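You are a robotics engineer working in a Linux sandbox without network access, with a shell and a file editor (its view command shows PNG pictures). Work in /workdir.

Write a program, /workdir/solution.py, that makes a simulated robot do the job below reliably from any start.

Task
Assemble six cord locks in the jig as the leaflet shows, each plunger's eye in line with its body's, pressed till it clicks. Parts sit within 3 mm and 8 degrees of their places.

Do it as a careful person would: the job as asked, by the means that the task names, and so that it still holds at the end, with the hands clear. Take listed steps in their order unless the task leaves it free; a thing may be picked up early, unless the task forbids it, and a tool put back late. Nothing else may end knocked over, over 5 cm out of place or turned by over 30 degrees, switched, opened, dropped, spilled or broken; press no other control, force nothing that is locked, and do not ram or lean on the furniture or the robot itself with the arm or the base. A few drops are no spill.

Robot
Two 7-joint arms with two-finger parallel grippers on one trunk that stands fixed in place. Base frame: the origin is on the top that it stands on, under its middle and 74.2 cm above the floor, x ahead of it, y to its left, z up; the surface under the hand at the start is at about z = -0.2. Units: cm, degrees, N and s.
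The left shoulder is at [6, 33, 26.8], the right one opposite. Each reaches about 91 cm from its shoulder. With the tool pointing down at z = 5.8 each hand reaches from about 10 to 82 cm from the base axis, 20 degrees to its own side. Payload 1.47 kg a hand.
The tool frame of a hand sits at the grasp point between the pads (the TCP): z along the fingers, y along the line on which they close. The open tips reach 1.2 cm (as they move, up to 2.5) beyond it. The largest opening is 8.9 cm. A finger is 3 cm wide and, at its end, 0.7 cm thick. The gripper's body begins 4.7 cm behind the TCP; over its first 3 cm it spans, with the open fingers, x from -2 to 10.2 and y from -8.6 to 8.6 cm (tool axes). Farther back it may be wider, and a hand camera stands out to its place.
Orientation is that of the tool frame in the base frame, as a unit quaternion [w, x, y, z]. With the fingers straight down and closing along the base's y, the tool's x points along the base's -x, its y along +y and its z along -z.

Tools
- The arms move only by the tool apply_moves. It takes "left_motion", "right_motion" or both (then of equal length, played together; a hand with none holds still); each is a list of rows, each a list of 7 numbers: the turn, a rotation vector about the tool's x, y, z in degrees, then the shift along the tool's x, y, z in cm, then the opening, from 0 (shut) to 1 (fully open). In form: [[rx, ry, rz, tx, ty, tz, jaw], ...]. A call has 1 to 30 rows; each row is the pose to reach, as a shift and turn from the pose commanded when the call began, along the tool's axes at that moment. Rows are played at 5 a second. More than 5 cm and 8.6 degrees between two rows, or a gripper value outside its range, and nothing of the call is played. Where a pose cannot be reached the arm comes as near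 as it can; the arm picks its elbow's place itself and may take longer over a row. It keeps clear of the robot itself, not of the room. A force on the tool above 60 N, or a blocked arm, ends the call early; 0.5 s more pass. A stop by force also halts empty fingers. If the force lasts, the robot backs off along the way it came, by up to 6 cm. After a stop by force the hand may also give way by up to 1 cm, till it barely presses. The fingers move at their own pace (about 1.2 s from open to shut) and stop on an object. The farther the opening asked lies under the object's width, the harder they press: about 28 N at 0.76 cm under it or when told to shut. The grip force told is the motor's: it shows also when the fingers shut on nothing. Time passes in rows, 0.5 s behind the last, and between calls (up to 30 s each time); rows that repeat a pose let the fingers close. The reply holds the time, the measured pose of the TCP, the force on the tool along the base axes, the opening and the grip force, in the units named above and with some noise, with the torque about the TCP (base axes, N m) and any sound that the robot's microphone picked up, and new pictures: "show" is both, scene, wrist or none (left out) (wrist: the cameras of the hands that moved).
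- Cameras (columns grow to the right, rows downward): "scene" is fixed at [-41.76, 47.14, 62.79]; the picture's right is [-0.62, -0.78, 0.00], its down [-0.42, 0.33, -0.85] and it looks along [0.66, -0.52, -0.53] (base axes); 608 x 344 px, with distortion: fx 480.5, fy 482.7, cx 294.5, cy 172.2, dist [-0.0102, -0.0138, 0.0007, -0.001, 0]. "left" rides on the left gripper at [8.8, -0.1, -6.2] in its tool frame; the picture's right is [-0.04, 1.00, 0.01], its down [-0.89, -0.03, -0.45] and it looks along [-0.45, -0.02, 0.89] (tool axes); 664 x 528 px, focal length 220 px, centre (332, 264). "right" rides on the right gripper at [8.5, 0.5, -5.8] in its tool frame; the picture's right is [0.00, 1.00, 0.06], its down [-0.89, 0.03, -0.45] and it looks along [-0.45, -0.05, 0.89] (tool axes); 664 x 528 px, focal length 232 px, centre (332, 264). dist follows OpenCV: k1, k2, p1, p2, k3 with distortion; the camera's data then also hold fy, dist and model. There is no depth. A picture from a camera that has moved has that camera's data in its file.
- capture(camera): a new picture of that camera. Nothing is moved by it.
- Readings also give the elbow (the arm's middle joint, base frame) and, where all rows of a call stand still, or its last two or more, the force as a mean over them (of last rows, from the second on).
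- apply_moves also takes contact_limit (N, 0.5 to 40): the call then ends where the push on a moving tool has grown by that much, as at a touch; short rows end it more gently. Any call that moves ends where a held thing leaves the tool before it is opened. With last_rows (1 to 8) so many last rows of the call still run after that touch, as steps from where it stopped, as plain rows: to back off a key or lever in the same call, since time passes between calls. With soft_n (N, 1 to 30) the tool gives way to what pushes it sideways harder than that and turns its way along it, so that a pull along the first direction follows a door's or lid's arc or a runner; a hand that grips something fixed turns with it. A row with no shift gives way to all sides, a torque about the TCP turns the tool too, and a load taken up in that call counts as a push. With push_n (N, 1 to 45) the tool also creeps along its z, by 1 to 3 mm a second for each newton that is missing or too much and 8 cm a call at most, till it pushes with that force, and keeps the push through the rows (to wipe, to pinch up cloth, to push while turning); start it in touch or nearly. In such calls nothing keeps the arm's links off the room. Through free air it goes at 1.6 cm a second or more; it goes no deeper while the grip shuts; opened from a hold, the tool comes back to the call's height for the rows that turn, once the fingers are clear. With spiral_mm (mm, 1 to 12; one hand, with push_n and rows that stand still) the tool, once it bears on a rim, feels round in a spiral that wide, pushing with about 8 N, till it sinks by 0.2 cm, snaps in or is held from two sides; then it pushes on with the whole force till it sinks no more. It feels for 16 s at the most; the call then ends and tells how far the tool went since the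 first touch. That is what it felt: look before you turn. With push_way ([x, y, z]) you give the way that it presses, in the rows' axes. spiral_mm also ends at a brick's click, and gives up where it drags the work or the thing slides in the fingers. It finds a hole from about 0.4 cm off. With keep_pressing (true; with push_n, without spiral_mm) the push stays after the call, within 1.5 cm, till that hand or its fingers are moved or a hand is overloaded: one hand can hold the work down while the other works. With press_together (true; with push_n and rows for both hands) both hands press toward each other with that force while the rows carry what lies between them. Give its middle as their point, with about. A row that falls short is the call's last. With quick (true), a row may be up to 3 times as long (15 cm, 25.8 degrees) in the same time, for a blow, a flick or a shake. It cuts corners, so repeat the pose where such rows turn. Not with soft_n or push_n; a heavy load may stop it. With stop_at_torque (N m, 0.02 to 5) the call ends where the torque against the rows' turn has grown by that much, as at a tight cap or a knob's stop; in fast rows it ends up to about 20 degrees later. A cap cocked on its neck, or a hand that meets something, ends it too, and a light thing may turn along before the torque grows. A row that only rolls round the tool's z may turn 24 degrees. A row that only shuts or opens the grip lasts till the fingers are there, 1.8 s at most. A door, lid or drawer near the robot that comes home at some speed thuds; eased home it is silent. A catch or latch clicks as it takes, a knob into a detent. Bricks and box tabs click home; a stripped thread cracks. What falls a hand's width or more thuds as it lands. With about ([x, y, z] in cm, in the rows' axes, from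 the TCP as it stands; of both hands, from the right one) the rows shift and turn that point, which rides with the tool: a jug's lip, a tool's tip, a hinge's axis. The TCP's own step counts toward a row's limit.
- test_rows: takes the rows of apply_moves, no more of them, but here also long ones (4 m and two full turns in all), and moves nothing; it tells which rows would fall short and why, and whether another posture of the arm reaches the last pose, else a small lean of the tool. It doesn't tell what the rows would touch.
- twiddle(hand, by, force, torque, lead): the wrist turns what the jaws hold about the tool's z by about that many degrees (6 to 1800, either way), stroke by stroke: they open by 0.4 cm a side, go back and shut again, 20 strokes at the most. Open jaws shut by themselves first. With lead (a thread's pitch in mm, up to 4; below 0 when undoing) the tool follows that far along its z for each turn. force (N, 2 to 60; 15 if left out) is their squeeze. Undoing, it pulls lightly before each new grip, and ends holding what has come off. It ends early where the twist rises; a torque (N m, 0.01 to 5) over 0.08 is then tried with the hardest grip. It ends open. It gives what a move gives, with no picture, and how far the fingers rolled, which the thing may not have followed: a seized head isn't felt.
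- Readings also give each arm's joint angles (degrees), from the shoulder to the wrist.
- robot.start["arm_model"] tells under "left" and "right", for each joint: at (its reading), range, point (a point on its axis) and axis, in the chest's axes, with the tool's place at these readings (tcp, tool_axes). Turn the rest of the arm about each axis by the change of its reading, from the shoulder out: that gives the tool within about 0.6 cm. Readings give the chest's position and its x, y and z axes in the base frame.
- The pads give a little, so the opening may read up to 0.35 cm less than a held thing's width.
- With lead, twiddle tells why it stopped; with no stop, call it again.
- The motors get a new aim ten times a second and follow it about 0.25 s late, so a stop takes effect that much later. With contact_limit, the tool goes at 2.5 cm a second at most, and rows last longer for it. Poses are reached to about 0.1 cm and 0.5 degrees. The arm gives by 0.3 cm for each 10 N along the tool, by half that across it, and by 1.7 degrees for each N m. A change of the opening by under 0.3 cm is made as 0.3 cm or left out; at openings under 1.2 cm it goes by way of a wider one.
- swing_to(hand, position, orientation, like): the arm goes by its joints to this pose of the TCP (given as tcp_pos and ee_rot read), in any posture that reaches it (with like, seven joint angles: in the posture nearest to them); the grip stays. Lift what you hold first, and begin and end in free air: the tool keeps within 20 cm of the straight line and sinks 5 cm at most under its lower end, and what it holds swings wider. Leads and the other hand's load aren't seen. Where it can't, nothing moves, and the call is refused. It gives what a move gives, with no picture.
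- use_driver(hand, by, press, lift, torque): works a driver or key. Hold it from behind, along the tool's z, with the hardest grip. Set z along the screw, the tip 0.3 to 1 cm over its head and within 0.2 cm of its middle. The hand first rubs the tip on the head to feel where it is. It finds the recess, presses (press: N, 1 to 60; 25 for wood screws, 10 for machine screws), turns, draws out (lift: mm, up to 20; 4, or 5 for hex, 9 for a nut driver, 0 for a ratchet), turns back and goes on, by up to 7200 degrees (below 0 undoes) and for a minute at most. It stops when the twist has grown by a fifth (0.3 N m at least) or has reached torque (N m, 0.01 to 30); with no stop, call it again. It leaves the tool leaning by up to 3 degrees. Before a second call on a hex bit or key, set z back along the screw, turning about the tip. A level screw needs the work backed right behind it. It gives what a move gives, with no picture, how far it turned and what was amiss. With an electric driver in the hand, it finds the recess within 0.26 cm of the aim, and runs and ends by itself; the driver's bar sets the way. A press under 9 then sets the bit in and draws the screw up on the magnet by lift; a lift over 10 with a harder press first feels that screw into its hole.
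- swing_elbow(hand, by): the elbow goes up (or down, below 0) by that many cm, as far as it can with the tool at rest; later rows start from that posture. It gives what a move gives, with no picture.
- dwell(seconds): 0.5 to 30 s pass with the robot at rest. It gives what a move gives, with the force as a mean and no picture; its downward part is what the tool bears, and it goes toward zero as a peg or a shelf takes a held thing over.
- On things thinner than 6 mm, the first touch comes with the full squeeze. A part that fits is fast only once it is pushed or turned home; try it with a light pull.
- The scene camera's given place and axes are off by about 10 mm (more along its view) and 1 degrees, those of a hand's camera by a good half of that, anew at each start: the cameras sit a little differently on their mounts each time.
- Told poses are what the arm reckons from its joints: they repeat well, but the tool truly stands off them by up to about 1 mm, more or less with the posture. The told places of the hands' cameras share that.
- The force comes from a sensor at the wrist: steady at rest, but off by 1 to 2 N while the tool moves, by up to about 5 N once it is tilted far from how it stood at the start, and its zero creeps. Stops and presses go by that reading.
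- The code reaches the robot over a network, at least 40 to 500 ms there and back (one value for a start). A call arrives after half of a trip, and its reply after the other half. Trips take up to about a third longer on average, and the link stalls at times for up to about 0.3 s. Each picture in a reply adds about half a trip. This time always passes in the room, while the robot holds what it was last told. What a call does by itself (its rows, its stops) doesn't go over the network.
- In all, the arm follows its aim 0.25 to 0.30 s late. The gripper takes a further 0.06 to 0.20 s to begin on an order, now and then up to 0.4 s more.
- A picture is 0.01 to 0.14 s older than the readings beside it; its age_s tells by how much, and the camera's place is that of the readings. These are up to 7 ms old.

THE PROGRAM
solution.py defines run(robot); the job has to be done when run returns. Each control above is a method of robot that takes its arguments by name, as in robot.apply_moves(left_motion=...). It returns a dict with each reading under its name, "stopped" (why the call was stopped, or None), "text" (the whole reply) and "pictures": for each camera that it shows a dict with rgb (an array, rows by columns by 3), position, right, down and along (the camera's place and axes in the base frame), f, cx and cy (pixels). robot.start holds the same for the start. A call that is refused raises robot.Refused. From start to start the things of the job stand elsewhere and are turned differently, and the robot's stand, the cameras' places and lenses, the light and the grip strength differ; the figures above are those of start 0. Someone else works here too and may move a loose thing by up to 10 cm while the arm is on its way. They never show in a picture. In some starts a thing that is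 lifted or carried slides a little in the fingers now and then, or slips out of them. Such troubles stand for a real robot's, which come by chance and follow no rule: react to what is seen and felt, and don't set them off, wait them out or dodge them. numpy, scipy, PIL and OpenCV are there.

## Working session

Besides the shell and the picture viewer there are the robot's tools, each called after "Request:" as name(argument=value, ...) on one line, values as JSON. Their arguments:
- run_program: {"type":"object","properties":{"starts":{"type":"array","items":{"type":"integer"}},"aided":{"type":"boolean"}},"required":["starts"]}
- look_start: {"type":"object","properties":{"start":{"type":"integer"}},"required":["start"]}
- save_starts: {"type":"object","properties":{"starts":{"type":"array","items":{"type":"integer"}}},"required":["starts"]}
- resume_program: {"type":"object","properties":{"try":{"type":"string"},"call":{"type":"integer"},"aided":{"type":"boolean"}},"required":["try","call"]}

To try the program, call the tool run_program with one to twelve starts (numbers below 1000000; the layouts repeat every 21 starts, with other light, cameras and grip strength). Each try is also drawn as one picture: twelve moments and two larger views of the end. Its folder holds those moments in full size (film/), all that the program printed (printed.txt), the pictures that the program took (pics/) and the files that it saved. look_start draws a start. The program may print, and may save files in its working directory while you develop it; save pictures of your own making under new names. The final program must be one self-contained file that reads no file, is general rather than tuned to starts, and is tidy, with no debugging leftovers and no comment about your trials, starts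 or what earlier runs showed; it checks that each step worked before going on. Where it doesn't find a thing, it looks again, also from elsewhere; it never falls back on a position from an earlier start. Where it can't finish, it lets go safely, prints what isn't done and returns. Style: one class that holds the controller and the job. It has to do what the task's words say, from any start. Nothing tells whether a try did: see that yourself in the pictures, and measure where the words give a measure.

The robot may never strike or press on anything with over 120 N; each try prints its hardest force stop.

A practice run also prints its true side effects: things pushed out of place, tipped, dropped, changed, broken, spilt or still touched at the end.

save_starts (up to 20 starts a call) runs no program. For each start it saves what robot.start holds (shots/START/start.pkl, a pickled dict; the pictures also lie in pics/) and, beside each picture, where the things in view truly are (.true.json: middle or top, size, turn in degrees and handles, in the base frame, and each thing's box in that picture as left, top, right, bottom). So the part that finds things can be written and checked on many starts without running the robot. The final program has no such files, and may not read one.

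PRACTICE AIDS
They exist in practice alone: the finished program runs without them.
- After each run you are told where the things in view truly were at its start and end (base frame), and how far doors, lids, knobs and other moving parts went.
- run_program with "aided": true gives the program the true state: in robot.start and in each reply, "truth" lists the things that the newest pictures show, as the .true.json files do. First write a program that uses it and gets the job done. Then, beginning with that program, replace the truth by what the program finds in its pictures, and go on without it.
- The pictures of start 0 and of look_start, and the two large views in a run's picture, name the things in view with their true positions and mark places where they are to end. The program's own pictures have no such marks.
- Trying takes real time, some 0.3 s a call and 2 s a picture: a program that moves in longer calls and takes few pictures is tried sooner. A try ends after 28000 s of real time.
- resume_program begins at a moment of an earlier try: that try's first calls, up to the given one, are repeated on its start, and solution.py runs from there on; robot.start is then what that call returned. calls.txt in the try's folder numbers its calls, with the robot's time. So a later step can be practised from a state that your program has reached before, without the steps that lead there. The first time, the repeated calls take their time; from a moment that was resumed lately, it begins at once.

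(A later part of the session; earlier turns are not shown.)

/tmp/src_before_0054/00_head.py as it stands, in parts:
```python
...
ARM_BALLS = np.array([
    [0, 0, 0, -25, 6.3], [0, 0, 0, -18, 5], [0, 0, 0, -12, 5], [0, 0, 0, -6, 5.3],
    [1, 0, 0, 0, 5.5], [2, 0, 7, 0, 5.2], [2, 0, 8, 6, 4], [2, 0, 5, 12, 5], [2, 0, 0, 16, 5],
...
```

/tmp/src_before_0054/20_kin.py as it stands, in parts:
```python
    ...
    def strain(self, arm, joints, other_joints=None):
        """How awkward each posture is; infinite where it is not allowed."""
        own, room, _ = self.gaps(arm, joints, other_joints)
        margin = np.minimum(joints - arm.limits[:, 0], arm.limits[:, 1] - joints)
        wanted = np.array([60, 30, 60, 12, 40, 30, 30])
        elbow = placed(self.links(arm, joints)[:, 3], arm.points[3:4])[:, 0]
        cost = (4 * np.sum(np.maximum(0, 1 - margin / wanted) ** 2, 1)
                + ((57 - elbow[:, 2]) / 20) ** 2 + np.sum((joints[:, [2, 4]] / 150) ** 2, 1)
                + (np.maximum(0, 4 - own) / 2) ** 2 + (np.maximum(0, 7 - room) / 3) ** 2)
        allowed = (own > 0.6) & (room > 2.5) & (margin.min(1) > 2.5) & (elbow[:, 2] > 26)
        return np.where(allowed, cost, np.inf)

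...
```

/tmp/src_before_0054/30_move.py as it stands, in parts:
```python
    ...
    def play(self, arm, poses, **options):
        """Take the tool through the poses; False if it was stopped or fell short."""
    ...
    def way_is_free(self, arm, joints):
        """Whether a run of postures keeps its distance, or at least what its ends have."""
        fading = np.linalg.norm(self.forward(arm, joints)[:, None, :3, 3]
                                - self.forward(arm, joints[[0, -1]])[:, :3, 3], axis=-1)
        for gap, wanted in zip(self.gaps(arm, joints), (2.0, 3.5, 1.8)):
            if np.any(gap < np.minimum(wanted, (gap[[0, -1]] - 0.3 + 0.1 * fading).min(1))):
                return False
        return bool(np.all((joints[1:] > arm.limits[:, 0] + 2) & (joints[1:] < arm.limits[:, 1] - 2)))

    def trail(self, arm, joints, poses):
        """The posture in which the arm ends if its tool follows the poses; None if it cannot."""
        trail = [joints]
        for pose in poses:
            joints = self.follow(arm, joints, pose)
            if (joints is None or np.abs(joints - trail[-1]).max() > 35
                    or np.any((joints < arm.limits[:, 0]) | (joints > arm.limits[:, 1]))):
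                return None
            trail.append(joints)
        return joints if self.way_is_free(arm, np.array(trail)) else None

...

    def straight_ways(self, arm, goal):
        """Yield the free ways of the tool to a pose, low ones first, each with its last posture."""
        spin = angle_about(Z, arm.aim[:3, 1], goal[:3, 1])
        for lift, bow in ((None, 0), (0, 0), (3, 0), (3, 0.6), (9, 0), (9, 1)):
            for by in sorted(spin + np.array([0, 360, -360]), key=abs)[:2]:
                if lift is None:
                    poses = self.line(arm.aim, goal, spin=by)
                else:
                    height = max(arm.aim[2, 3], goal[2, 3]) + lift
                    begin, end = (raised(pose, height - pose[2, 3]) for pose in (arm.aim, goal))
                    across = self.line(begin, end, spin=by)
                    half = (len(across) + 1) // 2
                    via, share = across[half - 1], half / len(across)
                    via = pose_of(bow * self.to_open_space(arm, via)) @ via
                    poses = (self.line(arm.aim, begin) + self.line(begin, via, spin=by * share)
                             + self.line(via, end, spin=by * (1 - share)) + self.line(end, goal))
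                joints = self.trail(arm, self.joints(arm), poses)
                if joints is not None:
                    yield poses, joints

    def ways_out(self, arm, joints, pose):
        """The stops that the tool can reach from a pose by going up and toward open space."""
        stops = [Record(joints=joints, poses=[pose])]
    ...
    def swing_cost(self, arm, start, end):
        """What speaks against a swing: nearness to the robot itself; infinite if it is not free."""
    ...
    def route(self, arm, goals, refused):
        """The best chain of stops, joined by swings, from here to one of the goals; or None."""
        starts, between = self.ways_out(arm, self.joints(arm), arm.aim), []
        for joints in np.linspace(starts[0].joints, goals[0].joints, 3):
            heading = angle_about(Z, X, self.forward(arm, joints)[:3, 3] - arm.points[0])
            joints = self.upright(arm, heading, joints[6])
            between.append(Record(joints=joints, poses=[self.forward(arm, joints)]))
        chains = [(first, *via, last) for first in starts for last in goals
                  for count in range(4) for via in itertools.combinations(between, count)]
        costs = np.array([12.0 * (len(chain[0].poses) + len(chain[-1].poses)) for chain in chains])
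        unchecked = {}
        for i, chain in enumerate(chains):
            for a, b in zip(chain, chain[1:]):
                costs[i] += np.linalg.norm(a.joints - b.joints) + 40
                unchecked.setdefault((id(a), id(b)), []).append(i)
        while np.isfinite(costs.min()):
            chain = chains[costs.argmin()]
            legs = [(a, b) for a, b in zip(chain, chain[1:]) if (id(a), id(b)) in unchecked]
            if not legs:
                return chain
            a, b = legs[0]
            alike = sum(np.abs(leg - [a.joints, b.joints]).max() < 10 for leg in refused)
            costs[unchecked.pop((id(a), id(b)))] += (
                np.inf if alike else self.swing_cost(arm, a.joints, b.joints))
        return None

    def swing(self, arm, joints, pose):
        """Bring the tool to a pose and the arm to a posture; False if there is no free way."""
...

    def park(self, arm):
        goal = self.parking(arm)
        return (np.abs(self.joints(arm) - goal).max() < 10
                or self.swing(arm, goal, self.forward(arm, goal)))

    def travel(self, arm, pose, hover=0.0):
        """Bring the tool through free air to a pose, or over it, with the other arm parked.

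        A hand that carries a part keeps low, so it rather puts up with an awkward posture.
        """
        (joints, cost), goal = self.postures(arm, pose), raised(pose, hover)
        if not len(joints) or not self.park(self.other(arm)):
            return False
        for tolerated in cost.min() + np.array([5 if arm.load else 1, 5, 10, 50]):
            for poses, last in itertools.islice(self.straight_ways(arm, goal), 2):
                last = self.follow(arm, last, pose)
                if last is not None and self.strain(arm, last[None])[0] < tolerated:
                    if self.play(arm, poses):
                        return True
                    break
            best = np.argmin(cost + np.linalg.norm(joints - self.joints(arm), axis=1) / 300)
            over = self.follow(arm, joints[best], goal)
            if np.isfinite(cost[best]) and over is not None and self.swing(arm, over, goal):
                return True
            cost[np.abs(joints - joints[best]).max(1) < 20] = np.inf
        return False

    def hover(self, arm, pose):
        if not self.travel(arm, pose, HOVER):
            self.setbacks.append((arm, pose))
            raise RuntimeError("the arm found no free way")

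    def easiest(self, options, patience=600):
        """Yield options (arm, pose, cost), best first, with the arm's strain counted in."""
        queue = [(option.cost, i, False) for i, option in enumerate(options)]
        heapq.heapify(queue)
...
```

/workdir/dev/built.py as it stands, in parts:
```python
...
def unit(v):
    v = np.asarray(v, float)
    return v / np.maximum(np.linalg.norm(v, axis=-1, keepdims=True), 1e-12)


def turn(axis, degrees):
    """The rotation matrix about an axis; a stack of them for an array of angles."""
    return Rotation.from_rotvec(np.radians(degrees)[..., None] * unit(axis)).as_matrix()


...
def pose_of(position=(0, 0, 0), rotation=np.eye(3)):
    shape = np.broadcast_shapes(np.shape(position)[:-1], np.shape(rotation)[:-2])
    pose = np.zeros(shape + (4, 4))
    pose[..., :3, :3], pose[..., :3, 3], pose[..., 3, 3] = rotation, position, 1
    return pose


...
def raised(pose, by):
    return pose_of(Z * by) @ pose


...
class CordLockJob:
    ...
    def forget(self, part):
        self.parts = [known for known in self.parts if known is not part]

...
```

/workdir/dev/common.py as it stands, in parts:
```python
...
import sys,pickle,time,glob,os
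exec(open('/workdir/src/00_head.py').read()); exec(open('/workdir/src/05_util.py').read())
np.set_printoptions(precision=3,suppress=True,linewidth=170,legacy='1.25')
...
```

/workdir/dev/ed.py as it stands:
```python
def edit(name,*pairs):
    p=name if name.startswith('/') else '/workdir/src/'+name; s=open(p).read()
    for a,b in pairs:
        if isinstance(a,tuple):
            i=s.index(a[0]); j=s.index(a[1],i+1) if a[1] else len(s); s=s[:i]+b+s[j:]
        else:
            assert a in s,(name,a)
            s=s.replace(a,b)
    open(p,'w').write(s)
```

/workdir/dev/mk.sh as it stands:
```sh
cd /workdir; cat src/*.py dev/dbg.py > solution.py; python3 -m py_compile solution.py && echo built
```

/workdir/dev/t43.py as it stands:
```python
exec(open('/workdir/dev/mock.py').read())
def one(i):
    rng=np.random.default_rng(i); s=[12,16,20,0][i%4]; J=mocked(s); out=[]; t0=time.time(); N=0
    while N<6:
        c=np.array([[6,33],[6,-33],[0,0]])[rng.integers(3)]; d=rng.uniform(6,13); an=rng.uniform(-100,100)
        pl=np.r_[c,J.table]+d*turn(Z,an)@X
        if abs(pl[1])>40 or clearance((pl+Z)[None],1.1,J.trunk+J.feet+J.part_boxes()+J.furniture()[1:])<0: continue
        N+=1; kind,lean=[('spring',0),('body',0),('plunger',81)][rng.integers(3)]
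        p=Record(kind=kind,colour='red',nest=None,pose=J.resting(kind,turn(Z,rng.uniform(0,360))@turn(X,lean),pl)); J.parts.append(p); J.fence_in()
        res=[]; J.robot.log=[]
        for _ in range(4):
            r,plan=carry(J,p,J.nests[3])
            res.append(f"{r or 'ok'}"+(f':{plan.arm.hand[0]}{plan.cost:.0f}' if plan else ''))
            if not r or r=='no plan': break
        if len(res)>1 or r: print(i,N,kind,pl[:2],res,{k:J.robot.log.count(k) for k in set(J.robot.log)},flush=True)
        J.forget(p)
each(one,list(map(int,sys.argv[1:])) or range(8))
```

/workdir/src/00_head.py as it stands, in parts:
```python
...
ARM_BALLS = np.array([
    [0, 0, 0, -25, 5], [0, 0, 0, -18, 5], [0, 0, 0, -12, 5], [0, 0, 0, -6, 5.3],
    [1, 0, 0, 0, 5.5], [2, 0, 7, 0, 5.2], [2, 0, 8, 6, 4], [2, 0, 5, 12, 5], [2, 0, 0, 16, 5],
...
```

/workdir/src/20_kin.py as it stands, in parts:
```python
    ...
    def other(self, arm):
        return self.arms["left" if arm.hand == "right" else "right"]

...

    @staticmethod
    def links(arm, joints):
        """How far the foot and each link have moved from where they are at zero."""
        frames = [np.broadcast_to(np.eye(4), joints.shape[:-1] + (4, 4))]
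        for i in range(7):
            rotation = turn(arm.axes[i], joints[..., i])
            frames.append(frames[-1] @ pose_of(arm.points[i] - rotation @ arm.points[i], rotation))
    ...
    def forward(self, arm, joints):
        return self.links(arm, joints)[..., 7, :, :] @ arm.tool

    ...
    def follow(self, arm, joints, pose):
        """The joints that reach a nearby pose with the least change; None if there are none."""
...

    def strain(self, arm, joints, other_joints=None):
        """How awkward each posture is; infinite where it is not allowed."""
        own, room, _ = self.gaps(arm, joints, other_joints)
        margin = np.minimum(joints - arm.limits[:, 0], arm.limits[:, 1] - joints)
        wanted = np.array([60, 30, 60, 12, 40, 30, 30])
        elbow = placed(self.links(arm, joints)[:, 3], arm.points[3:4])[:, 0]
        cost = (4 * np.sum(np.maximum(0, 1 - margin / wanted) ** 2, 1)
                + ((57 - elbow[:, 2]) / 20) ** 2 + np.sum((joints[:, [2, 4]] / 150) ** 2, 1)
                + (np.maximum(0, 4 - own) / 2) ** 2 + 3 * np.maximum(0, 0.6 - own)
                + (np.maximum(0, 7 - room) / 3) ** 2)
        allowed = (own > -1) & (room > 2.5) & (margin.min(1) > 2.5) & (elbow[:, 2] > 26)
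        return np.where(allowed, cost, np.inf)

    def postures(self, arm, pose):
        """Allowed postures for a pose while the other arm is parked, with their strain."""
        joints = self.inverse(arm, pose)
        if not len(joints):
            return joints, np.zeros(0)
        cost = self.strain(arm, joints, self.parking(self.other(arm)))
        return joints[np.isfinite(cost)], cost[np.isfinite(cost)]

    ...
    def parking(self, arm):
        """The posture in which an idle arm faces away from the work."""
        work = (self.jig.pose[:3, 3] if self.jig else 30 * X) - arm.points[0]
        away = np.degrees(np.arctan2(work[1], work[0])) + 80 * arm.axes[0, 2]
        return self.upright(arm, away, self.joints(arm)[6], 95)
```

```bash
cd /workdir && cp -r src /tmp/src_before_$(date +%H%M) && python3 - <<'E'
exec(open('dev/ed.py').read())
edit('00_head.py',("[0, 0, 0, -25, 6.3]","[0, 0, 0, -25, 5]"))
edit('20_kin.py',("""                + (np.maximum(0, 4 - own) / 2) ** 2 + (np.maximum(0, 7 - room) / 3) ** 2)
        allowed = (own > 0.6) &""","""                + (np.maximum(0, 4 - own) / 2) ** 2 + 3 * np.maximum(0, 0.6 - own)
                + (np.maximum(0, 7 - room) / 3) ** 2)
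        allowed = (own > -1) &"""))
E
sh dev/mk.sh; cat dev/meas.py | head -20; time timeout 550 python3 dev/t43.py 2>&1 | tail -40
```

```text
built
exec(open('/workdir/dev/harness.py').read())
def overlay(J,v,shape,pose,scale,half=30,zoom=6,gain=1.3,edges=False):
    c=J.project(v,placed(pose,shape.points*scale).mean(0))
    x,y=np.meshgrid(*[np.arange(-half,half,1/zoom)]*2)
    im=np.clip(cv2.remap(v.rgb,np.float32(x+c[0]),np.float32(y+c[1]),cv2.INTER_CUBIC)*gain,0,255).astype('u1')
    p,_=visible_edges(shape,(v.pose[:3,3]-pose[:3,3])@pose[:3,:3]/scale)
    for q in (J.project(v,placed(pose,p*scale))-c+half)*zoom: cv2.circle(im,tuple(np.int32(np.round(np.clip(q,-1e4,1e4)))),1,(0,255,0),-1)
    return im
def free_fit(J,maker,params,poses,viewsets,scale=1.,iters=(3,2,2,1.5,1.5),spread=(1,1,0,0,0,10,0),name=''):
    """alternate pose fits and shape-parameter fits"""
    params=np.array(params,float)
    for reach in iters:
        sh=maker(*params)
        poses=[J.fit(sh,p,scale,vs,spread,(reach,))[0] for p,vs in zip(poses,viewsets)]
        A=[];b=[];w=[]
        shs=[maker(*(params+d)) for d in 1e-3*np.eye(len(params))]
        for p,vs in zip(poses,viewsets):
            for v in vs:
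                e=J.find_edges(v,sh,p,scale,reach)
                if not len(e.points): continue
0 2 plunger [17.5 37.5] ['hover:r7', 'ok:l7'] {'swing': 4}
1 3 plunger [ 6.5 -2.3] ['hover:l13', 'hover:r14', 'carry:l16', 'hover:l17'] {'swing': 5, 'refused': 20}
3 3 plunger [ 6.3 -2.5] ['no plan'] {}
2 3 plunger [8. 4.] ['hover:r10', 'hover:r11', 'hover:r10', 'hover:r11'] {'swing': 1, 'refused': 40, 'short': 5}
3 5 spring [8.2 6.7] ['hover:r2', 'ok:r2'] {'swing': 4}
2 6 plunger [7.2 5.8] ['hover:l7', 'carry:r7', 'carry:r7', 'carry:r7'] {'swing': 3, 'refused': 40}
5 2 spring [ 8.2 -2.7] ['carry:l5', 'ok:l5'] {'refused': 38, 'short': 4}
5 6 plunger [ -1.3 -12. ] ['carry:l1', 'ok:l1'] {'swing': 1}
4 5 plunger [ 15.5 -33.2] ['hover:r10', 'hover:r13', 'carry:r13', 'carry:r13'] {'swing': 23, 'refused': 153}
6 1 spring [  4.9 -24.5] ['hover:l10', 'carry:r10', '0 views', '0 views'] {'swing': 5, 'refused': 94}
7 3 plunger [ 5.2 -6. ] ['hover:l17', 'hover:r17', 'hover:l20', 'hover:r20'] {'swing': 7, 'refused': 12}
7 4 plunger [  4.4 -23.2] ['hover:r6', 'hover:l7', 'ok:l7'] {'swing': 21, 'refused': 32}
6 2 plunger [2.6 7. ] ['0 views', '0 views', '0 views', '0 views'] {'refused': 616}
6 3 body [ 17.2 -31.4] ['0 views', '0 views', '0 views', '0 views'] {'refused': 576}
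real	7m30.876s
user	10m34.206s
sys	0m0.810s
```

```bash
cd /workdir && python3 - <<'E'
exec(open('dev/ed.py').read())
edit('20_kin.py',
("""    def strain(self, arm, joints, other_joints=None):
""",'''    @staticmethod
    def margins(arm, joints):
        return np.minimum(joints - arm.limits[:, 0], arm.limits[:, 1] - joints)

    def strain(self, arm, joints, other_joints=None):
'''),
("""        margin = np.minimum(joints - arm.limits[:, 0], arm.limits[:, 1] - joints)
        wanted = np.array([60, 30, 60, 12, 40, 30, 30])
""","""        margin, wanted = self.margins(arm, joints), np.array([60, 30, 60, 12, 40, 30, 30])
"""))
edit('30_move.py',
("""        return bool(np.all((joints[1:] > arm.limits[:, 0] + 2) & (joints[1:] < arm.limits[:, 1] - 2)))""",
"""        return self.margins(arm, joints[1:]).min() > 2"""),
("""            if (joints is None or np.abs(joints - trail[-1]).max() > 35
                    or np.any((joints < arm.limits[:, 0]) | (joints > arm.limits[:, 1]))):
""","""            if joints is None or np.abs(joints - trail[-1]).max() > 35 or self.margins(arm, joints).min() < 0:
"""),
("""    @staticmethod
    def to_open_space(""",'''    def retreat(self, arm, joints, pose):
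        """The stop to which the tool can edge away from a pose where the arm is hemmed in."""
        def nudged(by):
            return pose_of(pose[:3, 3] + by[:3], turn(Z, 4 * by[3]) @ pose[:3, :3])

        poses, nudges = [pose], 1.5 * unit(list(itertools.product((0, 1, -1), repeat=4)))
        while len(poses) < 16 and self.gaps(arm, joints[None])[0] < (4 if poses[1:] else 2.5):
            near = [self.follow(arm, joints, nudged(by)) for by in np.eye(5)]
            if any(posture is None for posture in near):
                break
            trials = near[4] + nudges @ (near[:4] - near[4])
            gaps = np.c_[np.transpose(self.gaps(arm, trials)), self.margins(arm, trials) / 2]
            best = np.argmin(np.sum(np.maximum(0, 5 - gaps) ** 2, 1))
            if best == 0:
                break
            joints, pose = trials[best], nudged(nudges[best])
            poses.append(pose)
        return Record(joints=joints, poses=poses)

    def back_off(self, arm):
        self.play(arm, self.retreat(arm, self.joints(arm), arm.aim).poses[1:])

    @staticmethod
    def to_open_space('''),
('''    def straight_ways(self, arm, goal):
        """Yield the free ways of the tool to a pose, low ones first, each with its last posture."""
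''','''    def straight_ways(self, arm, goal, *onward):
        """Yield the free ways of the tool to a pose and onward, low ones first, each with its last posture."""
'''),
("""                joints = self.trail(arm, self.joints(arm), poses)
                if joints is not None:
                    yield poses, joints
""","""                joints = self.trail(arm, self.joints(arm), poses)
                if joints is not None and onward:
                    joints = self.trail(arm, joints, onward)
                if joints is not None:
                    yield [*poses, *onward], joints
"""),
(("    def park(self, arm):","    def hover("),'''    def park(self, arm):
        goal = self.parking(arm)
        if np.abs(self.joints(arm) - goal).max() < 10:
            return True
        self.back_off(arm)
        return self.swing(arm, goal, self.forward(arm, goal))

    def travel(self, arm, pose, hover=0.0):
        """Bring the tool through free air to a pose, or over it, with the other arm parked.

        A hand that carries a part keeps low, so it rather puts up with an awkward posture.
        """
        (joints, cost), goal = self.postures(arm, pose), raised(pose, hover)
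        if not len(joints) or not self.park(self.other(arm)):
            return False
        for tolerated in cost.min() + np.array([5 if arm.load else 1, 5, 10, 50]):
            self.back_off(arm)
            best = np.argmin(cost + np.linalg.norm(joints - self.joints(arm), axis=1) / 300)
            cost[np.abs(joints - joints[best]).max(1) < 20] += 100
            over = self.follow(arm, joints[best], goal)
            if over is None:
                continue
            gate = self.retreat(arm, over, goal)
            for poses, last in itertools.islice(self.straight_ways(arm, *gate.poses[::-1]), 2):
                last = self.follow(arm, last, pose)
                if last is not None and self.strain(arm, last[None])[0] < tolerated:
                    if self.play(arm, poses):
                        return True
                    break
            if (cost[best] < 200 and self.swing(arm, gate.joints, gate.poses[-1])
                    and self.play(arm, gate.poses[-2::-1])):
                return True
        return False

'''))
edit('/workdir/dev/t43.py',("    J.forget(p)\n","    J.forget(p)\n    print(i,'time',round(time.time()-t0))\n"))
E
sh dev/mk.sh; tail -4 dev/t43.py; time timeout 570 python3 dev/t43.py 2>&1 | tail -40
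```

```text
built
        if len(res)>1 or r: print(i,N,kind,pl[:2],res,{k:J.robot.log.count(k) for k in set(J.robot.log)},flush=True)
        J.forget(p)
    print(i,'time',round(time.time()-t0))
each(one,list(map(int,sys.argv[1:])) or range(8))
0 2 plunger [17.5 37.5] ['hover:r7', 'ok:l7'] {'swing': 4}
0 time 24
3 3 plunger [ 6.3 -2.5] ['no plan'] {'swing': 1}
1 time 22
2 3 plunger [8. 4.] ['hover:r10', 'ok:r11'] {'swing': 1, 'refused': 22, 'short': 4}
2 time 25
5 6 plunger [ -1.3 -12. ] ['carry:l1', 'ok:l1'] {'swing': 1}
3 time 20
4 time 23
6 time 19
5 time 21
7 time 20
real	1m28.982s
user	2m52.412s
sys	0m1.432s
```

```bash
cd /workdir && python3 - <<'E'
exec(open('dev/ed.py').read())
edit('30_move.py',
("""            alike = sum(np.abs(leg - [a.joints, b.joints]).max() < 10 for leg in refused)
            costs[unchecked.pop((id(a), id(b)))] += (
                np.inf if alike else self.swing_cost(arm, a.joints, b.joints))
""","""            alike = sum((550 / (1 + np.abs(leg - [a.joints, b.joints]).max())) ** 2 for leg in refused)
            costs[unchecked.pop((id(a), id(b)))] += alike + self.swing_cost(arm, a.joints, b.joints)
"""))
E
sh dev/mk.sh; time timeout 570 python3 dev/t43.py $(seq 8 39) 2>&1 | grep -v time | tail -40
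```

```text
built
10 2 body [5.5 4.3] ['0 views', '0 views', '0 views', '0 views'] {}
10 4 plunger [1.1 6.9] ['no plan'] {}
12 5 plunger [4.2 5.5] ['0 views', '0 views', '0 views', '0 views'] {}
17 1 plunger [7.  1.4] ['no plan'] {'swing': 1}
18 3 body [ 5.5 -4.2] ['0 views', '0 views', '0 views', '0 views'] {}
17 6 spring [6.5 4. ] ['hover:r9', 'hover:l10', 'hover:r12', 'hover:l13'] {'swing': 5, 'refused': 78, 'short': 16}
20 4 body [5.3 4.5] ['0 views', '0 views', '0 views', '0 views'] {}
22 4 spring [  7.1 -24.5] ['hover:l10', 'ok:r11'] {'swing': 6}
24 6 plunger [3.1 6.3] ['no plan'] {}
27 2 plunger [ 5.5 -4.9] ['0 views', '0 views', '0 views', '0 views'] {}
26 3 body [7.2 0.2] ['hover:r14', 'hover:l14', 'hover:r17', 'hover:l17'] {'swing': 27, 'short': 16}
29 1 spring [9.5 0.6] ['hover:l3', 'ok:l4'] {'swing': 7}
30 4 plunger [ 8.7 -0.6] ['hover:r13', 'hover:l16', 'hover:r16', 'hover:l19'] {'swing': 18, 'refused': 18, 'limit': 2}
33 6 spring [4.5 5.3] ['0 views', '0 views', '0 views', '0 views'] {}
34 4 spring [  6.8 -24.3] ['hover:l10', 'ok:r10'] {'swing': 7}
36 3 plunger [ 5.4 -5.2] ['0 views', '0 views', '0 views', '0 views'] {}
35 5 spring [5.5 3.9] ['0 views', '0 views', '0 views', '0 views'] {}
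37 6 body [5.  4.7] ['0 views', '0 views', '0 views', '0 views'] {}
39 5 plunger [2.3 6.4] ['no plan'] {'swing': 4, 'refused': 2}
38 6 plunger [ 7.4 25. ] ['hover:l16', 'hover:r17', 'hover:l19', 'hover:r20'] {'swing': 16, 'refused': 4, 'short': 17}
real	6m0.466s
user	11m46.323s
sys	0m2.702s
```

Request:
run_program(starts=[12,37,41,21,22,23,25,26], aided=true)

```text
start 12: the program ran to its end; ended at 1614 s after 769 calls; force stops 0; side effects: none; picture: runs/034_start12/film.png
truly, at the start (base frame, cm): cord lock body middle [14.8, -1.9, 0.3], turned -102.0 degrees; small spring middle [25.5, -8.5, -0.3], turned -170.0 degrees; cord lock body middle [5.5, -9.3, 0.3], turned 14.0 degrees; cord lock body middle [34.9, -9.2, 0.3], turned -177.0 degrees; cord lock body middle [20.9, -38.3, 0.3], turned 154.0 degrees; small spring middle [18.8, -18.9, -0.3], turned 1.0 degrees; cord lock body middle [36.2, -33.7, 0.3], turned -63.0 degrees; cord lock body middle [22.5, -26.8, 0.3], turned -35.0 degrees; small spring middle [19.5, -32.4, -0.3], turned -98.0 degrees; loose plunger middle [15.7, -17.1, -0.3], turned -135.0 degrees; loose plunger middle [34.8, -21.1, -0.3], turned 167.0 degrees; loose plunger middle [23.9, -13.8, -0.3], turned 123.0 degrees; loose plunger middle [33.5, 25.2, -0.3], turned -30.0 degrees; loose plunger middle [25.2, 7.7, 0.6], turned -27.0 degrees; loose plunger middle [40.9, 1.5, -0.3], turned -88.0 degrees; plunger rack middle [34.1, 3.9, 1.2], turned -102.0 degrees
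truly, at the end (base frame, cm): cord lock body middle [25.2, 7.4, 0.9], turned -102.0 degrees; cord lock body middle [24.3, 3.7, 0.9], turned 78.0 degrees; cord lock body middle [23.5, 0.0, 0.9], turned -102.0 degrees; cord lock body middle [22.8, -3.8, 0.9], turned 78.0 degrees; cord lock body middle [22.0, -7.5, 0.9], turned -104.0 degrees; cord lock body middle [21.2, -11.3, 0.9], turned 78.0 degrees; loose plunger middle [25.2, 7.4, 2.2], turned -96.0 degrees; loose plunger middle [21.2, -11.3, 2.2], turned -100.0 degrees; loose plunger middle [22.8, -3.8, 2.2], turned -102.0 degrees; loose plunger middle [23.5, 0.0, 2.2], turned -104.0 degrees; loose plunger middle [22.0, -7.5, 2.2], turned -102.0 degrees; loose plunger middle [24.3, 3.7, 2.2], turned -102.0 degrees
cpu 156 clicked 6 refused 0 / 44 mishaps 0

start 37: the program ran to its end; ended at 1756 s after 822 calls; force stops 0; side effects: none; picture: runs/034_start37/film.png
truly, at the start (base frame, cm): cord lock body middle [31.7, -25.8, 1.0], turned 175.0 degrees; cord lock body middle [9.2, 5.3, 1.0], turned -124.0 degrees; cord lock body middle [1.4, -20.6, 1.0], turned 70.0 degrees; small spring middle [21.5, -36.0, 0.3], turned -35.0 degrees; cord lock body middle [1.0, -7.9, 1.0], turned -145.0 degrees; cord lock body middle [23.8, -24.7, 1.0], turned -59.0 degrees; small spring middle [38.1, -0.6, 0.3], turned -68.0 degrees; cord lock body middle [35.8, -25.4, 1.0], turned -68.0 degrees; loose plunger middle [27.2, 20.4, 0.3], turned 108.0 degrees; loose plunger middle [40.9, 25.5, 0.3], turned -50.0 degrees; loose plunger middle [25.5, 27.1, 0.3], turned 122.0 degrees; loose plunger middle [27.9, 5.0, 0.3], turned -82.0 degrees; loose plunger middle [46.5, 12.3, 0.3], turned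 89.0 degrees; loose plunger middle [9.1, 14.5, 0.3], turned 171.0 degrees; plunger rack middle [33.9, 13.2, 0.4], turned -95.0 degrees; leaflet middle [53.0, -11.3, 12.1], turned -101.0 degrees
truly, at the end (base frame, cm): cord lock body middle [23.2, 0.5, 1.6], turned 85.0 degrees; cord lock body middle [24.2, 11.7, 1.6], turned -95.0 degrees; cord lock body middle [23.8, 8.0, 1.6], turned -95.0 degrees; cord lock body middle [24.5, 15.4, 1.6], turned 85.0 degrees; cord lock body middle [22.8, -3.2, 1.6], turned -95.0 degrees; loose plunger middle [23.2, 0.5, 2.8], turned -95.0 degrees; loose plunger middle [22.8, -3.2, 2.8], turned -95.0 degrees; loose plunger middle [23.8, 8.0, 2.8], turned -96.0 degrees; loose plunger middle [23.5, 4.2, 2.8], turned -95.0 degrees; loose plunger middle [24.5, 15.4, 2.8], turned 83.0 degrees; loose plunger middle [24.2, 11.7, 2.8], turned -97.0 degrees
cpu 171 clicked 6 refused 0 / 53 mishaps 1

start 41: the program ran to its end; ended at 1755 s after 772 calls; force stops 0; side effects: none; picture: runs/034_start41/film.png
truly, at the start (base frame, cm): cord lock body middle [20.1, 10.1, 0.9], turned -64.0 degrees; small spring middle [28.0, -7.5, 0.3], turned 74.0 degrees; cord lock body middle [9.5, 1.1, 0.9], turned -74.0 degrees; small spring middle [30.4, 4.9, 0.3], turned -49.0 degrees; cord lock body middle [18.8, -3.9, 0.9], turned -82.0 degrees; small spring middle [30.1, 1.1, 0.3], turned 113.0 degrees; cord lock body middle [28.3, -27.1, 0.9], turned -2.0 degrees; small spring middle [39.9, -28.5, 0.3], turned -177.0 degrees; cord lock body middle [15.8, -16.4, 0.9], turned 126.0 degrees; small spring middle [41.2, 19.4, 0.3], turned 125.0 degrees; cord lock body middle [25.8, -10.4, 0.9], turned -18.0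 degrees; small spring middle [24.8, -7.7, 0.3], turned 30.0 degrees; loose plunger middle [24.9, -23.4, 0.3], turned -176.0 degrees; loose plunger middle [39.6, 15.8, 0.3], turned -133.0 degrees; loose plunger middle [38.2, 31.8, 0.3], turned 47.0 degrees; loose plunger middle [51.3, 30.1, 0.3], turned -37.0 degrees
truly, at the end (base frame, cm): cord lock body middle [25.4, 3.7, 1.4], turned 86.0 degrees; cord lock body middle [26.1, 14.3, 1.4], turned 86.0 degrees; cord lock body middle [25.6, 7.2, 1.4], turned 89.0 degrees; cord lock body middle [26.2, 17.8, 1.4], turned 86.0 degrees; cord lock body middle [25.2, 0.2, 1.4], turned 87.0 degrees; loose plunger middle [25.4, 3.7, 2.6], turned -93.0 degrees; loose plunger middle [26.1, 14.3, 2.6], turned 86.0 degrees; loose plunger middle [25.9, 10.7, 2.6], turned -96.0 degrees; loose plunger middle [25.6, 7.2, 2.6], turned -92.0 degrees; loose plunger middle [26.2, 17.8, 2.6], turned -93.0 degrees; loose plunger middle [25.2, 0.2, 2.6], turned -92.0 degrees
cpu 162 clicked 6 refused 0 / 49 mishaps 0

start 21: the program ran to its end; ended at 2066 s after 1011 calls; force stops 0; side effects: none; picture: runs/034_start21/film.png
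truly, at the start (base frame, cm): cord lock body middle [34.3, -27.5, 1.1], turned -164.0 degrees; cord lock body middle [16.0, 11.2, 1.1], turned 127.0 degrees; small spring middle [19.7, -2.4, 0.4], turned 29.0 degrees; cord lock body middle [8.3, -6.9, 1.1], turned -130.0 degrees; small spring middle [19.9, 8.2, 0.4], turned 125.0 degrees; cord lock body middle [2.6, 9.6, 1.1], turned 50.0 degrees; small spring middle [18.3, 12.6, 0.4], turned 54.0 degrees; cord lock body middle [44.3, -16.5, 1.1], turned 9.0 degrees; small spring middle [41.4, 13.8, 0.4], turned -4.0 degrees; cord lock body middle [26.2, -21.4, 1.1], turned 176.0 degrees; small spring middle [17.0, 4.5, 0.4], turned -68.0 degrees; loose plunger middle [28.2, -2.1, 0.4], turned -179.0 degrees; loose plunger middle [18.1, 30.6, 0.4], turned 150.0 degrees; loose plunger middle [11.3, 5.7, 0.4], turned 107.0 degrees; loose plunger middle [33.5, 8.4, 0.4], turned 128.0 degrees; loose plunger middle [25.3, 37.0, 0.4], turned 139.0 degrees
truly, at the end (base frame, cm): cord lock body middle [24.7, 6.5, 1.6], turned -87.0 degrees; cord lock body middle [25.1, 2.7, 1.6], turned 95.0 degrees; cord lock body middle [24.4, 10.1, 1.6], turned -85.0 degrees; cord lock body middle [24.1, 13.9, 1.6], turned -85.0 degrees; cord lock body middle [23.5, 21.3, 1.6], turned 95.0 degrees; cord lock body middle [23.8, 17.6, 1.6], turned 95.0 degrees; loose plunger middle [24.7, 6.5, 2.9], turned 94.0 degrees; loose plunger middle [25.1, 2.7, 2.9], turned -82.0 degrees; loose plunger middle [24.1, 13.9, 2.9], turned -86.0 degrees; loose plunger middle [24.4, 10.1, 2.9], turned -83.0 degrees; loose plunger middle [23.5, 21.3, 2.9], turned -88.0 degrees; loose plunger middle [23.8, 17.6, 2.9], turned 94.0 degrees
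cpu 239 clicked 6 refused 2 / 57 mishaps 5

start 22: the program ran to its end; ended at 1659 s after 782 calls; force stops 0; side effects: none; picture: runs/034_start22/film.png
truly, at the start (base frame, cm): cord lock body middle [31.5, -35.1, 0.7], turned -123.0 degrees; small spring middle [25.0, -7.2, 0.0], turned 92.0 degrees; cord lock body middle [30.7, -15.4, 0.7], turned 104.0 degrees; cord lock body middle [49.0, -17.9, 0.7], turned 61.0 degrees; small spring middle [20.0, 1.5, 0.0], turned -144.0 degrees; cord lock body middle [50.7, -27.4, 0.7], turned -145.0 degrees; small spring middle [32.4, 4.2, 0.0], turned -171.0 degrees; cord lock body middle [23.4, 9.1, 0.7], turned -89.0 degrees; small spring middle [34.4, -5.0, 0.0], turned 135.0 degrees; cord lock body middle [13.9, -1.1, 0.7], turned -178.0 degrees; small spring middle [22.5, -21.0, 0.0], turned 67.0 degrees; loose plunger middle [46.4, 7.9, 0.0], turned -100.0 degrees; loose plunger middle [25.9, 20.4, 0.0], turned 168.0 degrees; loose plunger middle [19.7, -7.1, 0.0], turned 112.0 degrees; loose plunger middle [39.5, 25.0, 0.0], turned 133.0 degrees; loose plunger middle [27.6, 29.4, 0.0], turned -98.0 degrees
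truly, at the end (base frame, cm): cord lock body middle [27.5, 11.1, 1.3], turned -81.0 degrees; cord lock body middle [30.3, -8.1, 1.3], turned 98.0 degrees; cord lock body middle [28.6, 3.4, 1.3], turned 98.0 degrees; cord lock body middle [29.2, -0.4, 1.3], turned -82.0 degrees; cord lock body middle [29.7, -4.2, 1.3], turned 98.0 degrees; cord lock body middle [28.0, 7.3, 1.3], turned 98.0 degrees; loose plunger middle [27.5, 11.1, 2.6], turned 99.0 degrees; loose plunger middle [28.0, 7.3, 2.6], turned 98.0 degrees; loose plunger middle [28.6, 3.4, 2.6], turned -81.0 degrees; loose plunger middle [29.2, -0.4, 2.6], turned 98.0 degrees; loose plunger middle [30.3, -8.1, 2.6], turned -79.0 degrees
cpu 166 clicked 6 refused 0 / 45 mishaps 1

start 23: the program ran to its end; ended at 1867 s after 933 calls; force stops 0; side effects: none; picture: runs/034_start23/film.png
truly, at the start (base frame, cm): cord lock body middle [49.7, -27.7, 0.5], turned 19.0 degrees; small spring middle [31.8, -27.5, -0.1], turned -163.0 degrees; cord lock body middle [21.2, -34.0, 0.5], turned -141.0 degrees; small spring middle [30.1, 23.3, -0.1], turned 115.0 degrees; cord lock body middle [9.4, -8.3, 0.5], turned -12.0 degrees; small spring middle [41.2, -38.0, -0.1], turned -84.0 degrees; cord lock body middle [15.3, -3.5, 0.5], turned -167.0 degrees; small spring middle [46.4, -36.8, -0.1], turned 36.0 degrees; cord lock body middle [36.9, -29.1, 0.5], turned -73.0 degrees; cord lock body middle [10.9, -13.1, 0.5], turned -164.0 degrees; small spring middle [50.6, -18.2, -0.1], turned 175.0 degrees; loose plunger middle [45.1, -0.1, -0.1], turned 77.0 degrees; loose plunger middle [22.4, -8.8, -0.1], turned 166.0 degrees; loose plunger middle [34.2, 23.1, -0.1], turned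 -141.0 degrees; loose plunger middle [28.4, 17.0, -0.1], turned 100.0 degrees; loose plunger middle [37.2, -15.7, -0.1], turned -178.0 degrees
truly, at the end (base frame, cm): cord lock body middle [30.8, -4.9, 1.1], turned -82.0 degrees; cord lock body middle [29.2, 6.0, 1.1], turned 98.0 degrees; cord lock body middle [30.3, -1.3, 1.1], turned -82.0 degrees; cord lock body middle [29.8, 2.4, 1.1], turned -82.0 degrees; cord lock body middle [31.3, -8.6, 1.1], turned 98.0 degrees; loose plunger middle [30.8, -4.9, 2.3], turned 97.0 degrees; loose plunger middle [29.2, 6.0, 2.3], turned -88.0 degrees; loose plunger middle [30.3, -1.3, 2.3], turned 98.0 degrees; loose plunger middle [29.8, 2.4, 2.3], turned 100.0 degrees; loose plunger middle [28.7, 9.7, 2.3], turned 99.0 degrees; loose plunger middle [31.3, -8.6, 2.3], turned -83.0 degrees
cpu 215 clicked 6 refused 1 / 62 mishaps 2

start 25: the program ran to its end; ended at 2115 s after 995 calls; force stops 0; side effects: none; picture: runs/034_start25/film.png
truly, at the start (base frame, cm): cord lock body middle [17.4, -50.7, 0.8], turned -41.0 degrees; small spring middle [24.7, -31.1, 0.2], turned -77.0 degrees; cord lock body middle [38.1, -47.6, 0.8], turned -109.0 degrees; small spring middle [47.8, -31.0, 0.2], turned -163.0 degrees; cord lock body middle [16.7, -31.5, 0.8], turned 54.0 degrees; small spring middle [30.3, -47.1, 0.2], turned -73.0 degrees; cord lock body middle [25.9, -53.6, 0.8], turned -5.0 degrees; small spring middle [27.0, -49.8, 0.2], turned 120.0 degrees; cord lock body middle [45.1, -56.8, 0.8], turned -118.0 degrees; small spring middle [35.7, -34.5, 0.2], turned 150.0 degrees; cord lock body middle [48.0, -48.8, 0.8], turned -125.0 degrees; small spring middle [38.0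, -58.9, 0.2], turned 125.0 degrees; loose plunger middle [34.8, -2.6, 0.2], turned -32.0 degrees; loose plunger middle [16.4, -27.0, 0.2], turned 29.0 degrees; loose plunger middle [23.6, -16.5, 0.2], turned -107.0 degrees; loose plunger middle [45.3, -12.1, 0.2], turned 79.0 degrees
truly, at the end (base frame, cm): cord lock body middle [28.4, -18.2, 1.3], turned 99.0 degrees; cord lock body middle [29.0, -21.8, 1.3], turned 99.0 degrees; cord lock body middle [29.5, -25.3, 1.3], turned 99.0 degrees; cord lock body middle [30.0, -28.9, 1.3], turned 99.0 degrees; cord lock body middle [30.6, -32.4, 1.3], turned -81.0 degrees; cord lock body middle [31.1, -36.0, 1.3], turned -81.0 degrees; loose plunger middle [30.6, -32.4, 2.6], turned -84.0 degrees; loose plunger middle [31.1, -36.0, 2.6], turned -79.0 degrees; loose plunger middle [30.0, -28.9, 2.6], turned -80.0 degrees; loose plunger middle [29.5, -25.3, 2.6], turned -81.0 degrees; loose plunger middle [28.4, -18.2, 2.6], turned -82.0 degrees; loose plunger middle [29.0, -21.8, 2.6], turned -78.0 degrees
cpu 197 clicked 6 refused 16 / 75 mishaps 3

start 26: the program ran to its end; ended at 1551 s after 703 calls; force stops 0; side effects: none; picture: runs/034_start26/film.png
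truly, at the start (base frame, cm): cord lock body middle [32.5, -30.9, 1.1], turned 142.0 degrees; small spring middle [24.1, -17.8, 0.4], turned -180.0 degrees; cord lock body middle [16.1, -28.8, 1.1], turned 101.0 degrees; cord lock body middle [32.3, -23.2, 1.1], turned -92.0 degrees; cord lock body middle [5.8, -7.9, 1.1], turned -60.0 degrees; small spring middle [31.3, -20.1, 0.4], turned 141.0 degrees; cord lock body middle [44.6, -32.3, 1.1], turned 82.0 degrees; cord lock body middle [32.7, -5.1, 1.1], turned -150.0 degrees; small spring middle [33.2, -11.6, 0.4], turned 77.0 degrees; loose plunger middle [35.3, 25.0, 0.4], turned 84.0 degrees; loose plunger middle [19.8, 0.7, 0.4], turned 39.0 degrees; loose plunger middle [44.3, -17.5, 0.4], turned 180.0 degrees; loose plunger middle [21.3, -7.8, 0.4], turned 25.0 degrees; loose plunger middle [45.6, -8.6, 0.4], turned -104.0 degrees; leaflet middle [60.3, -15.5, 13.3], turned -90.0 degrees; return spring middle [38.8, -60.6, 0.0], turned -136.0 degrees
truly, at the end (base frame, cm): cord lock body middle [27.6, 6.6, 1.7], turned -89.0 degrees; small spring middle [27.9, -1.2, 1.3], turned 147.0 degrees; cord lock body middle [27.9, -5.1, 1.7], turned -89.0 degrees; cord lock body middle [27.8, -1.2, 1.7], turned -89.0 degrees; cord lock body middle [28.0, -9.0, 1.7], turned 91.0 degrees; cord lock body middle [27.7, 2.7, 1.7], turned 91.0 degrees; loose plunger middle [28.0, -9.0, 3.0], turned -87.0 degrees; loose plunger middle [27.7, 2.7, 3.0], turned -89.0 degrees; loose plunger middle [27.8, -1.2, 3.0], turned 91.0 degrees; loose plunger middle [27.6, 6.6, 3.0], turned -86.0 degrees
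cpu 147 clicked 6 refused 0 / 33 mishaps 1
```

```bash
cd /workdir; for s in 12 23; do echo == $s; grep "exam.* plunger" runs/034_start$s/log.txt | sed 's/  */ /g; s/quality/q/' | cut -c1-140; done; echo; for s in 37 21 22 23 25 26; do echo == $s; grep -A1 "Mishap\| short \|!!" runs/034_start$s/log.txt | grep "Mishap\| short \|!!\| at " | sed 's/go_on_with>//; s/  */ /g' | cut -c1-130; done
```

```text
== 12
#435 988s exam blue plunger [25.1 7.4 2.3] err [ 0.03 0.05 -0.15] tilt 2/0 dyaw 4.2 jigyaw 1.9 q=0.67
#449 1012s exam blue plunger [25.2 7.5 2.3] err [ 0.05 0.01 -0.13] tilt 2/0 dyaw 0.9 jigyaw -4.1 q=0.65
#463 1035s exam blue plunger [25.1 7.5 2.2] err [ 0.04 -0. -0.15] tilt 1/0 dyaw 6.2 jigyaw -1.1 q=0.65
#477 1058s exam blue plunger [25.1 7.5 2.2] err [ 0.03 -0.01 -0.15] tilt 2/0 dyaw -5.3 jigyaw -7.1 q=0.7
#491 1078s exam blue plunger [25.2 7.5 2.2] err [ 0.04 -0.01 -0.17] tilt 3/0 dyaw 0.2 jigyaw 5.9 q=0.69
#505 1103s exam blue plunger [25.2 7.4 2.1] err [ 0.03 0.02 -0.07] tilt 4/0 dyaw -0.4 jigyaw 5.9 q=0.69
#530 1151s exam red plunger [24.4 3.7 2.2] err [ 0.06 0.01 -0.15] tilt 2/0 dyaw 2.2 jigyaw -0.1 q=0.71
#545 1181s exam red plunger [24.3 3.7 2.1] err [ 0.04 -0. -0.07] tilt 2/0 dyaw -0.8 jigyaw -0.1 q=0.72
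#572 1239s exam yellow plunger [23.6 -0. 2.2] err [-0.04 0.06 -0.17] tilt 1/0 dyaw 1.1 jigyaw -2.1 q=0.72
#586 1265s exam yellow plunger [23.5 0. 2.1] err [ 0.05 0. -0.08] tilt 2/0 dyaw 1.1 jigyaw -2.1 q=0.74
#630 1358s exam yellow plunger [22.7 -3.8 2.2] err [-0.05 0.02 -0.17] tilt 2/0 dyaw 1.3 jigyaw 2.9 q=0.73
#644 1381s exam yellow plunger [22.7 -3.8 2.2] err [ 0.05 0.06 -0.16] tilt 1/0 dyaw -4.8 jigyaw -0.1 q=0.68
#658 1403s exam yellow plunger [22.7 -3.8 2.2] err [ 0. 0.05 -0.19] tilt 3/0 dyaw 0.0 jigyaw 4.9 q=0.75
#672 1424s exam yellow plunger [22.7 -3.8 2.2] err [ 0.05 0.05 -0.16] tilt 1/0 dyaw 2.6 jigyaw -0.1 q=0.7
#686 1448s exam yellow plunger [22.8 -3.8 2.1] err [-0.02 0.01 -0.08] tilt 2/0 dyaw -1.9 jigyaw -0.1 q=0.72
#714 1505s exam blue plunger [22. -7.5 2.3] err [-0.02 0.01 -0.15] tilt 2/0 dyaw -0.1 jigyaw -0.1 q=0.67
#728 1530s exam blue plunger [22. -7.5 2.1] err [-0.03 -0.03 -0.07] tilt 2/0 dyaw 1.0 jigyaw -0.1 q=0.68
#753 1578s exam red plunger [ 21.2 -11.2 2.2] err [-0.02 0.06 -0.16] tilt 3/0 dyaw -0.6 jigyaw 1.9 q=0.73
#767 1609s exam red plunger [ 21.1 -11.3 2.1] err [-0.07 0.02 -0.09] tilt 5/0 dyaw 0.4 jigyaw 1.9 q=0.69
== 23
#575 1228s exam blue plunger [28.7 9.7 2.4] err [ 0.03 -0.03 -0.14] tilt 2/0 dyaw -2.8 jigyaw 1.1 q=0.69
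#592 1257s exam blue plunger [28.8 9.7 2.2] err [ 0.06 -0.02 -0.07] tilt 3/0 dyaw -1.3 jigyaw 1.1 q=0.66
#618 1307s exam red plunger [29.2 6.1 2.4] err [ 0.05 0.06 -0.1 ] tilt 1/0 dyaw 1.8 jigyaw -5.9 q=0.72
#632 1325s exam red plunger [29.3 6. 2.4] err [-0.03 0.03 -0.12] tilt 1/0 dyaw 4.7 jigyaw -1.9 q=0.7
#646 1344s exam red plunger [29.3 6. 2.4] err [-0.05 0.03 -0.14] tilt 2/0 dyaw 2.1 jigyaw -5.9 q=0.71
#664 1378s exam red plunger [29.2 6. 2.2] err [-0.03 0.01 -0.07] tilt 3/0 dyaw 0.8 jigyaw -5.9 q=0.73
#688 1422s exam yellow plunger [29.7 2.4 2.4] err [-0.02 0.01 -0.12] tilt 2/0 dyaw -0.1 jigyaw 2.1 q=0.71
#705 1453s exam yellow plunger [29.7 2.4 2.3] err [-0.06 0. -0.05] tilt 2/0 dyaw -4.8 jigyaw 2.1 q=0.71
#748 1541s exam yellow plunger [30.2 -1.3 2.4] q=0.69
#762 1560s exam yellow plunger [30.2 -1.3 2.4] q=0.65
#776 1581s exam yellow plunger [30.2 -1.3 2.4] q=0.62
#790 1601s exam yellow plunger [30.1 -1.3 2.3] q=0.66
#804 1622s exam yellow plunger [30.1 -1.3 2.3] q=0.69
#821 1652s exam yellow plunger [30.2 -1.3 2.2] q=0.63
#869 1744s exam blue plunger [30.7 -5. 2.4] q=0.62
#887 1777s exam blue plunger [30.7 -5. 2.2] q=0.67
#914 1834s exam red plunger [31.3 -8.6 2.4] q=0.71
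#930 1862s exam red plunger [31.3 -8.6 2.3] q=0.73

== 37
Mishap: the body would not go in
#259 at fit_part>insert
== 21
#132 !! apply_moves stopped in row 19 (left hand): the held thing left the tool; the commanded pose is now the measured one None
Mishap: the part slipped out of the fingers
#132 at fit_part>insert>hover>travel>play>arrived>arrived
#313 !! apply_moves stopped in row 16 (right hand): the held thing left the tool; the commanded pose is now the measured one None
Mishap: the part slipped out of the fingers
#313 at fit_part>insert>hover>travel>play>arrived>arrived
#599 short right [19. 32. 3.] [-0.1 -0. -2.2] [ 0. 0. -0.] [72. 49. 9. 75. -8. 56. 37.] gaps [ 1. 10.8 1.3]
Mishap: the fingers met something on their way down
#599 at fit_part>pick_up>take_hold
Mishap: the plunger is not where it was
#620 at fit_part>inspect
#855 !! apply_moves stopped in row 5 (left hand): the force on the tool changed by as much as was asked; the commanded pose now li
#932 short right [19. 32. 3.] [ 0. -0. -1.9] [ 0. -0. 0.] [ 74. 49. 6. 75. -6. 56. -143.] gaps [ 1.1 10.7 1.1]
Mishap: the fingers met something on their way down
#932 at fit_part>pick_up>take_hold
== 22
#390 !! apply_moves stopped in row 18 (right hand): the held thing left the tool; the commanded pose is now the measured one thud
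Mishap: the part slipped out of the fingers
#391 at fit_part>insert>hover>travel>swing>play>arrived>arrived
== 23
Mishap: the body would not go in
#155 at fit_part>insert
Mishap: the body is not where it was
#341 at fit_part>pick_up
== 25
Mishap: the body would not go in
#156 at fit_part>insert
Mishap: the body would not go in
#320 at fit_part>insert
#887 !! apply_moves stopped in row 5 (right hand): the arm was blocked (arm near the robot's body); the commanded pose is now the 
#889 short right [ 17. -29. 6.] [ 0.1 0.2 -0.7] [ 2. -0. -1.] [-121. 26. 82. 163. 2. 68. -150.] gaps [ 1.4 13.9 2.9]
#891 short right [ 17. -29. 6.] [ 0.1 0.2 -0.7] [ 1. 0. -1.] [-128. 51. 78. 162. -22. 72. -127.] gaps [ 1.3 13.7 2.9]
#893 short right [ 17. -29. 6.] [ 0.1 0.2 -0.8] [ 2. 0. -1.] [-128. 51. 78. 162. -22. 72. -127.] gaps [ 1.4 13.6 2.9]
#895 short right [ 17. -29. 6.] [-0.2 0.7 -0.3] [-0. -0. -0.] [-128. 50. 77. 163. -22. 70. -127.] gaps [ 1.4 13.3 2.2]
#898 short right [ 17. -29. 6.] [-0.2 0.6 -0.3] [-0. 0. 0.] [ -84. 5. 52. 163. 24. 71. -169.] gaps [ 0.6 13.4 2.3]
Mishap: the arm found no free way
#898 at fit_part>pick_up>hover
== 26
Mishap: the body is not where it was
#101 at fit_part>pick_up
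```

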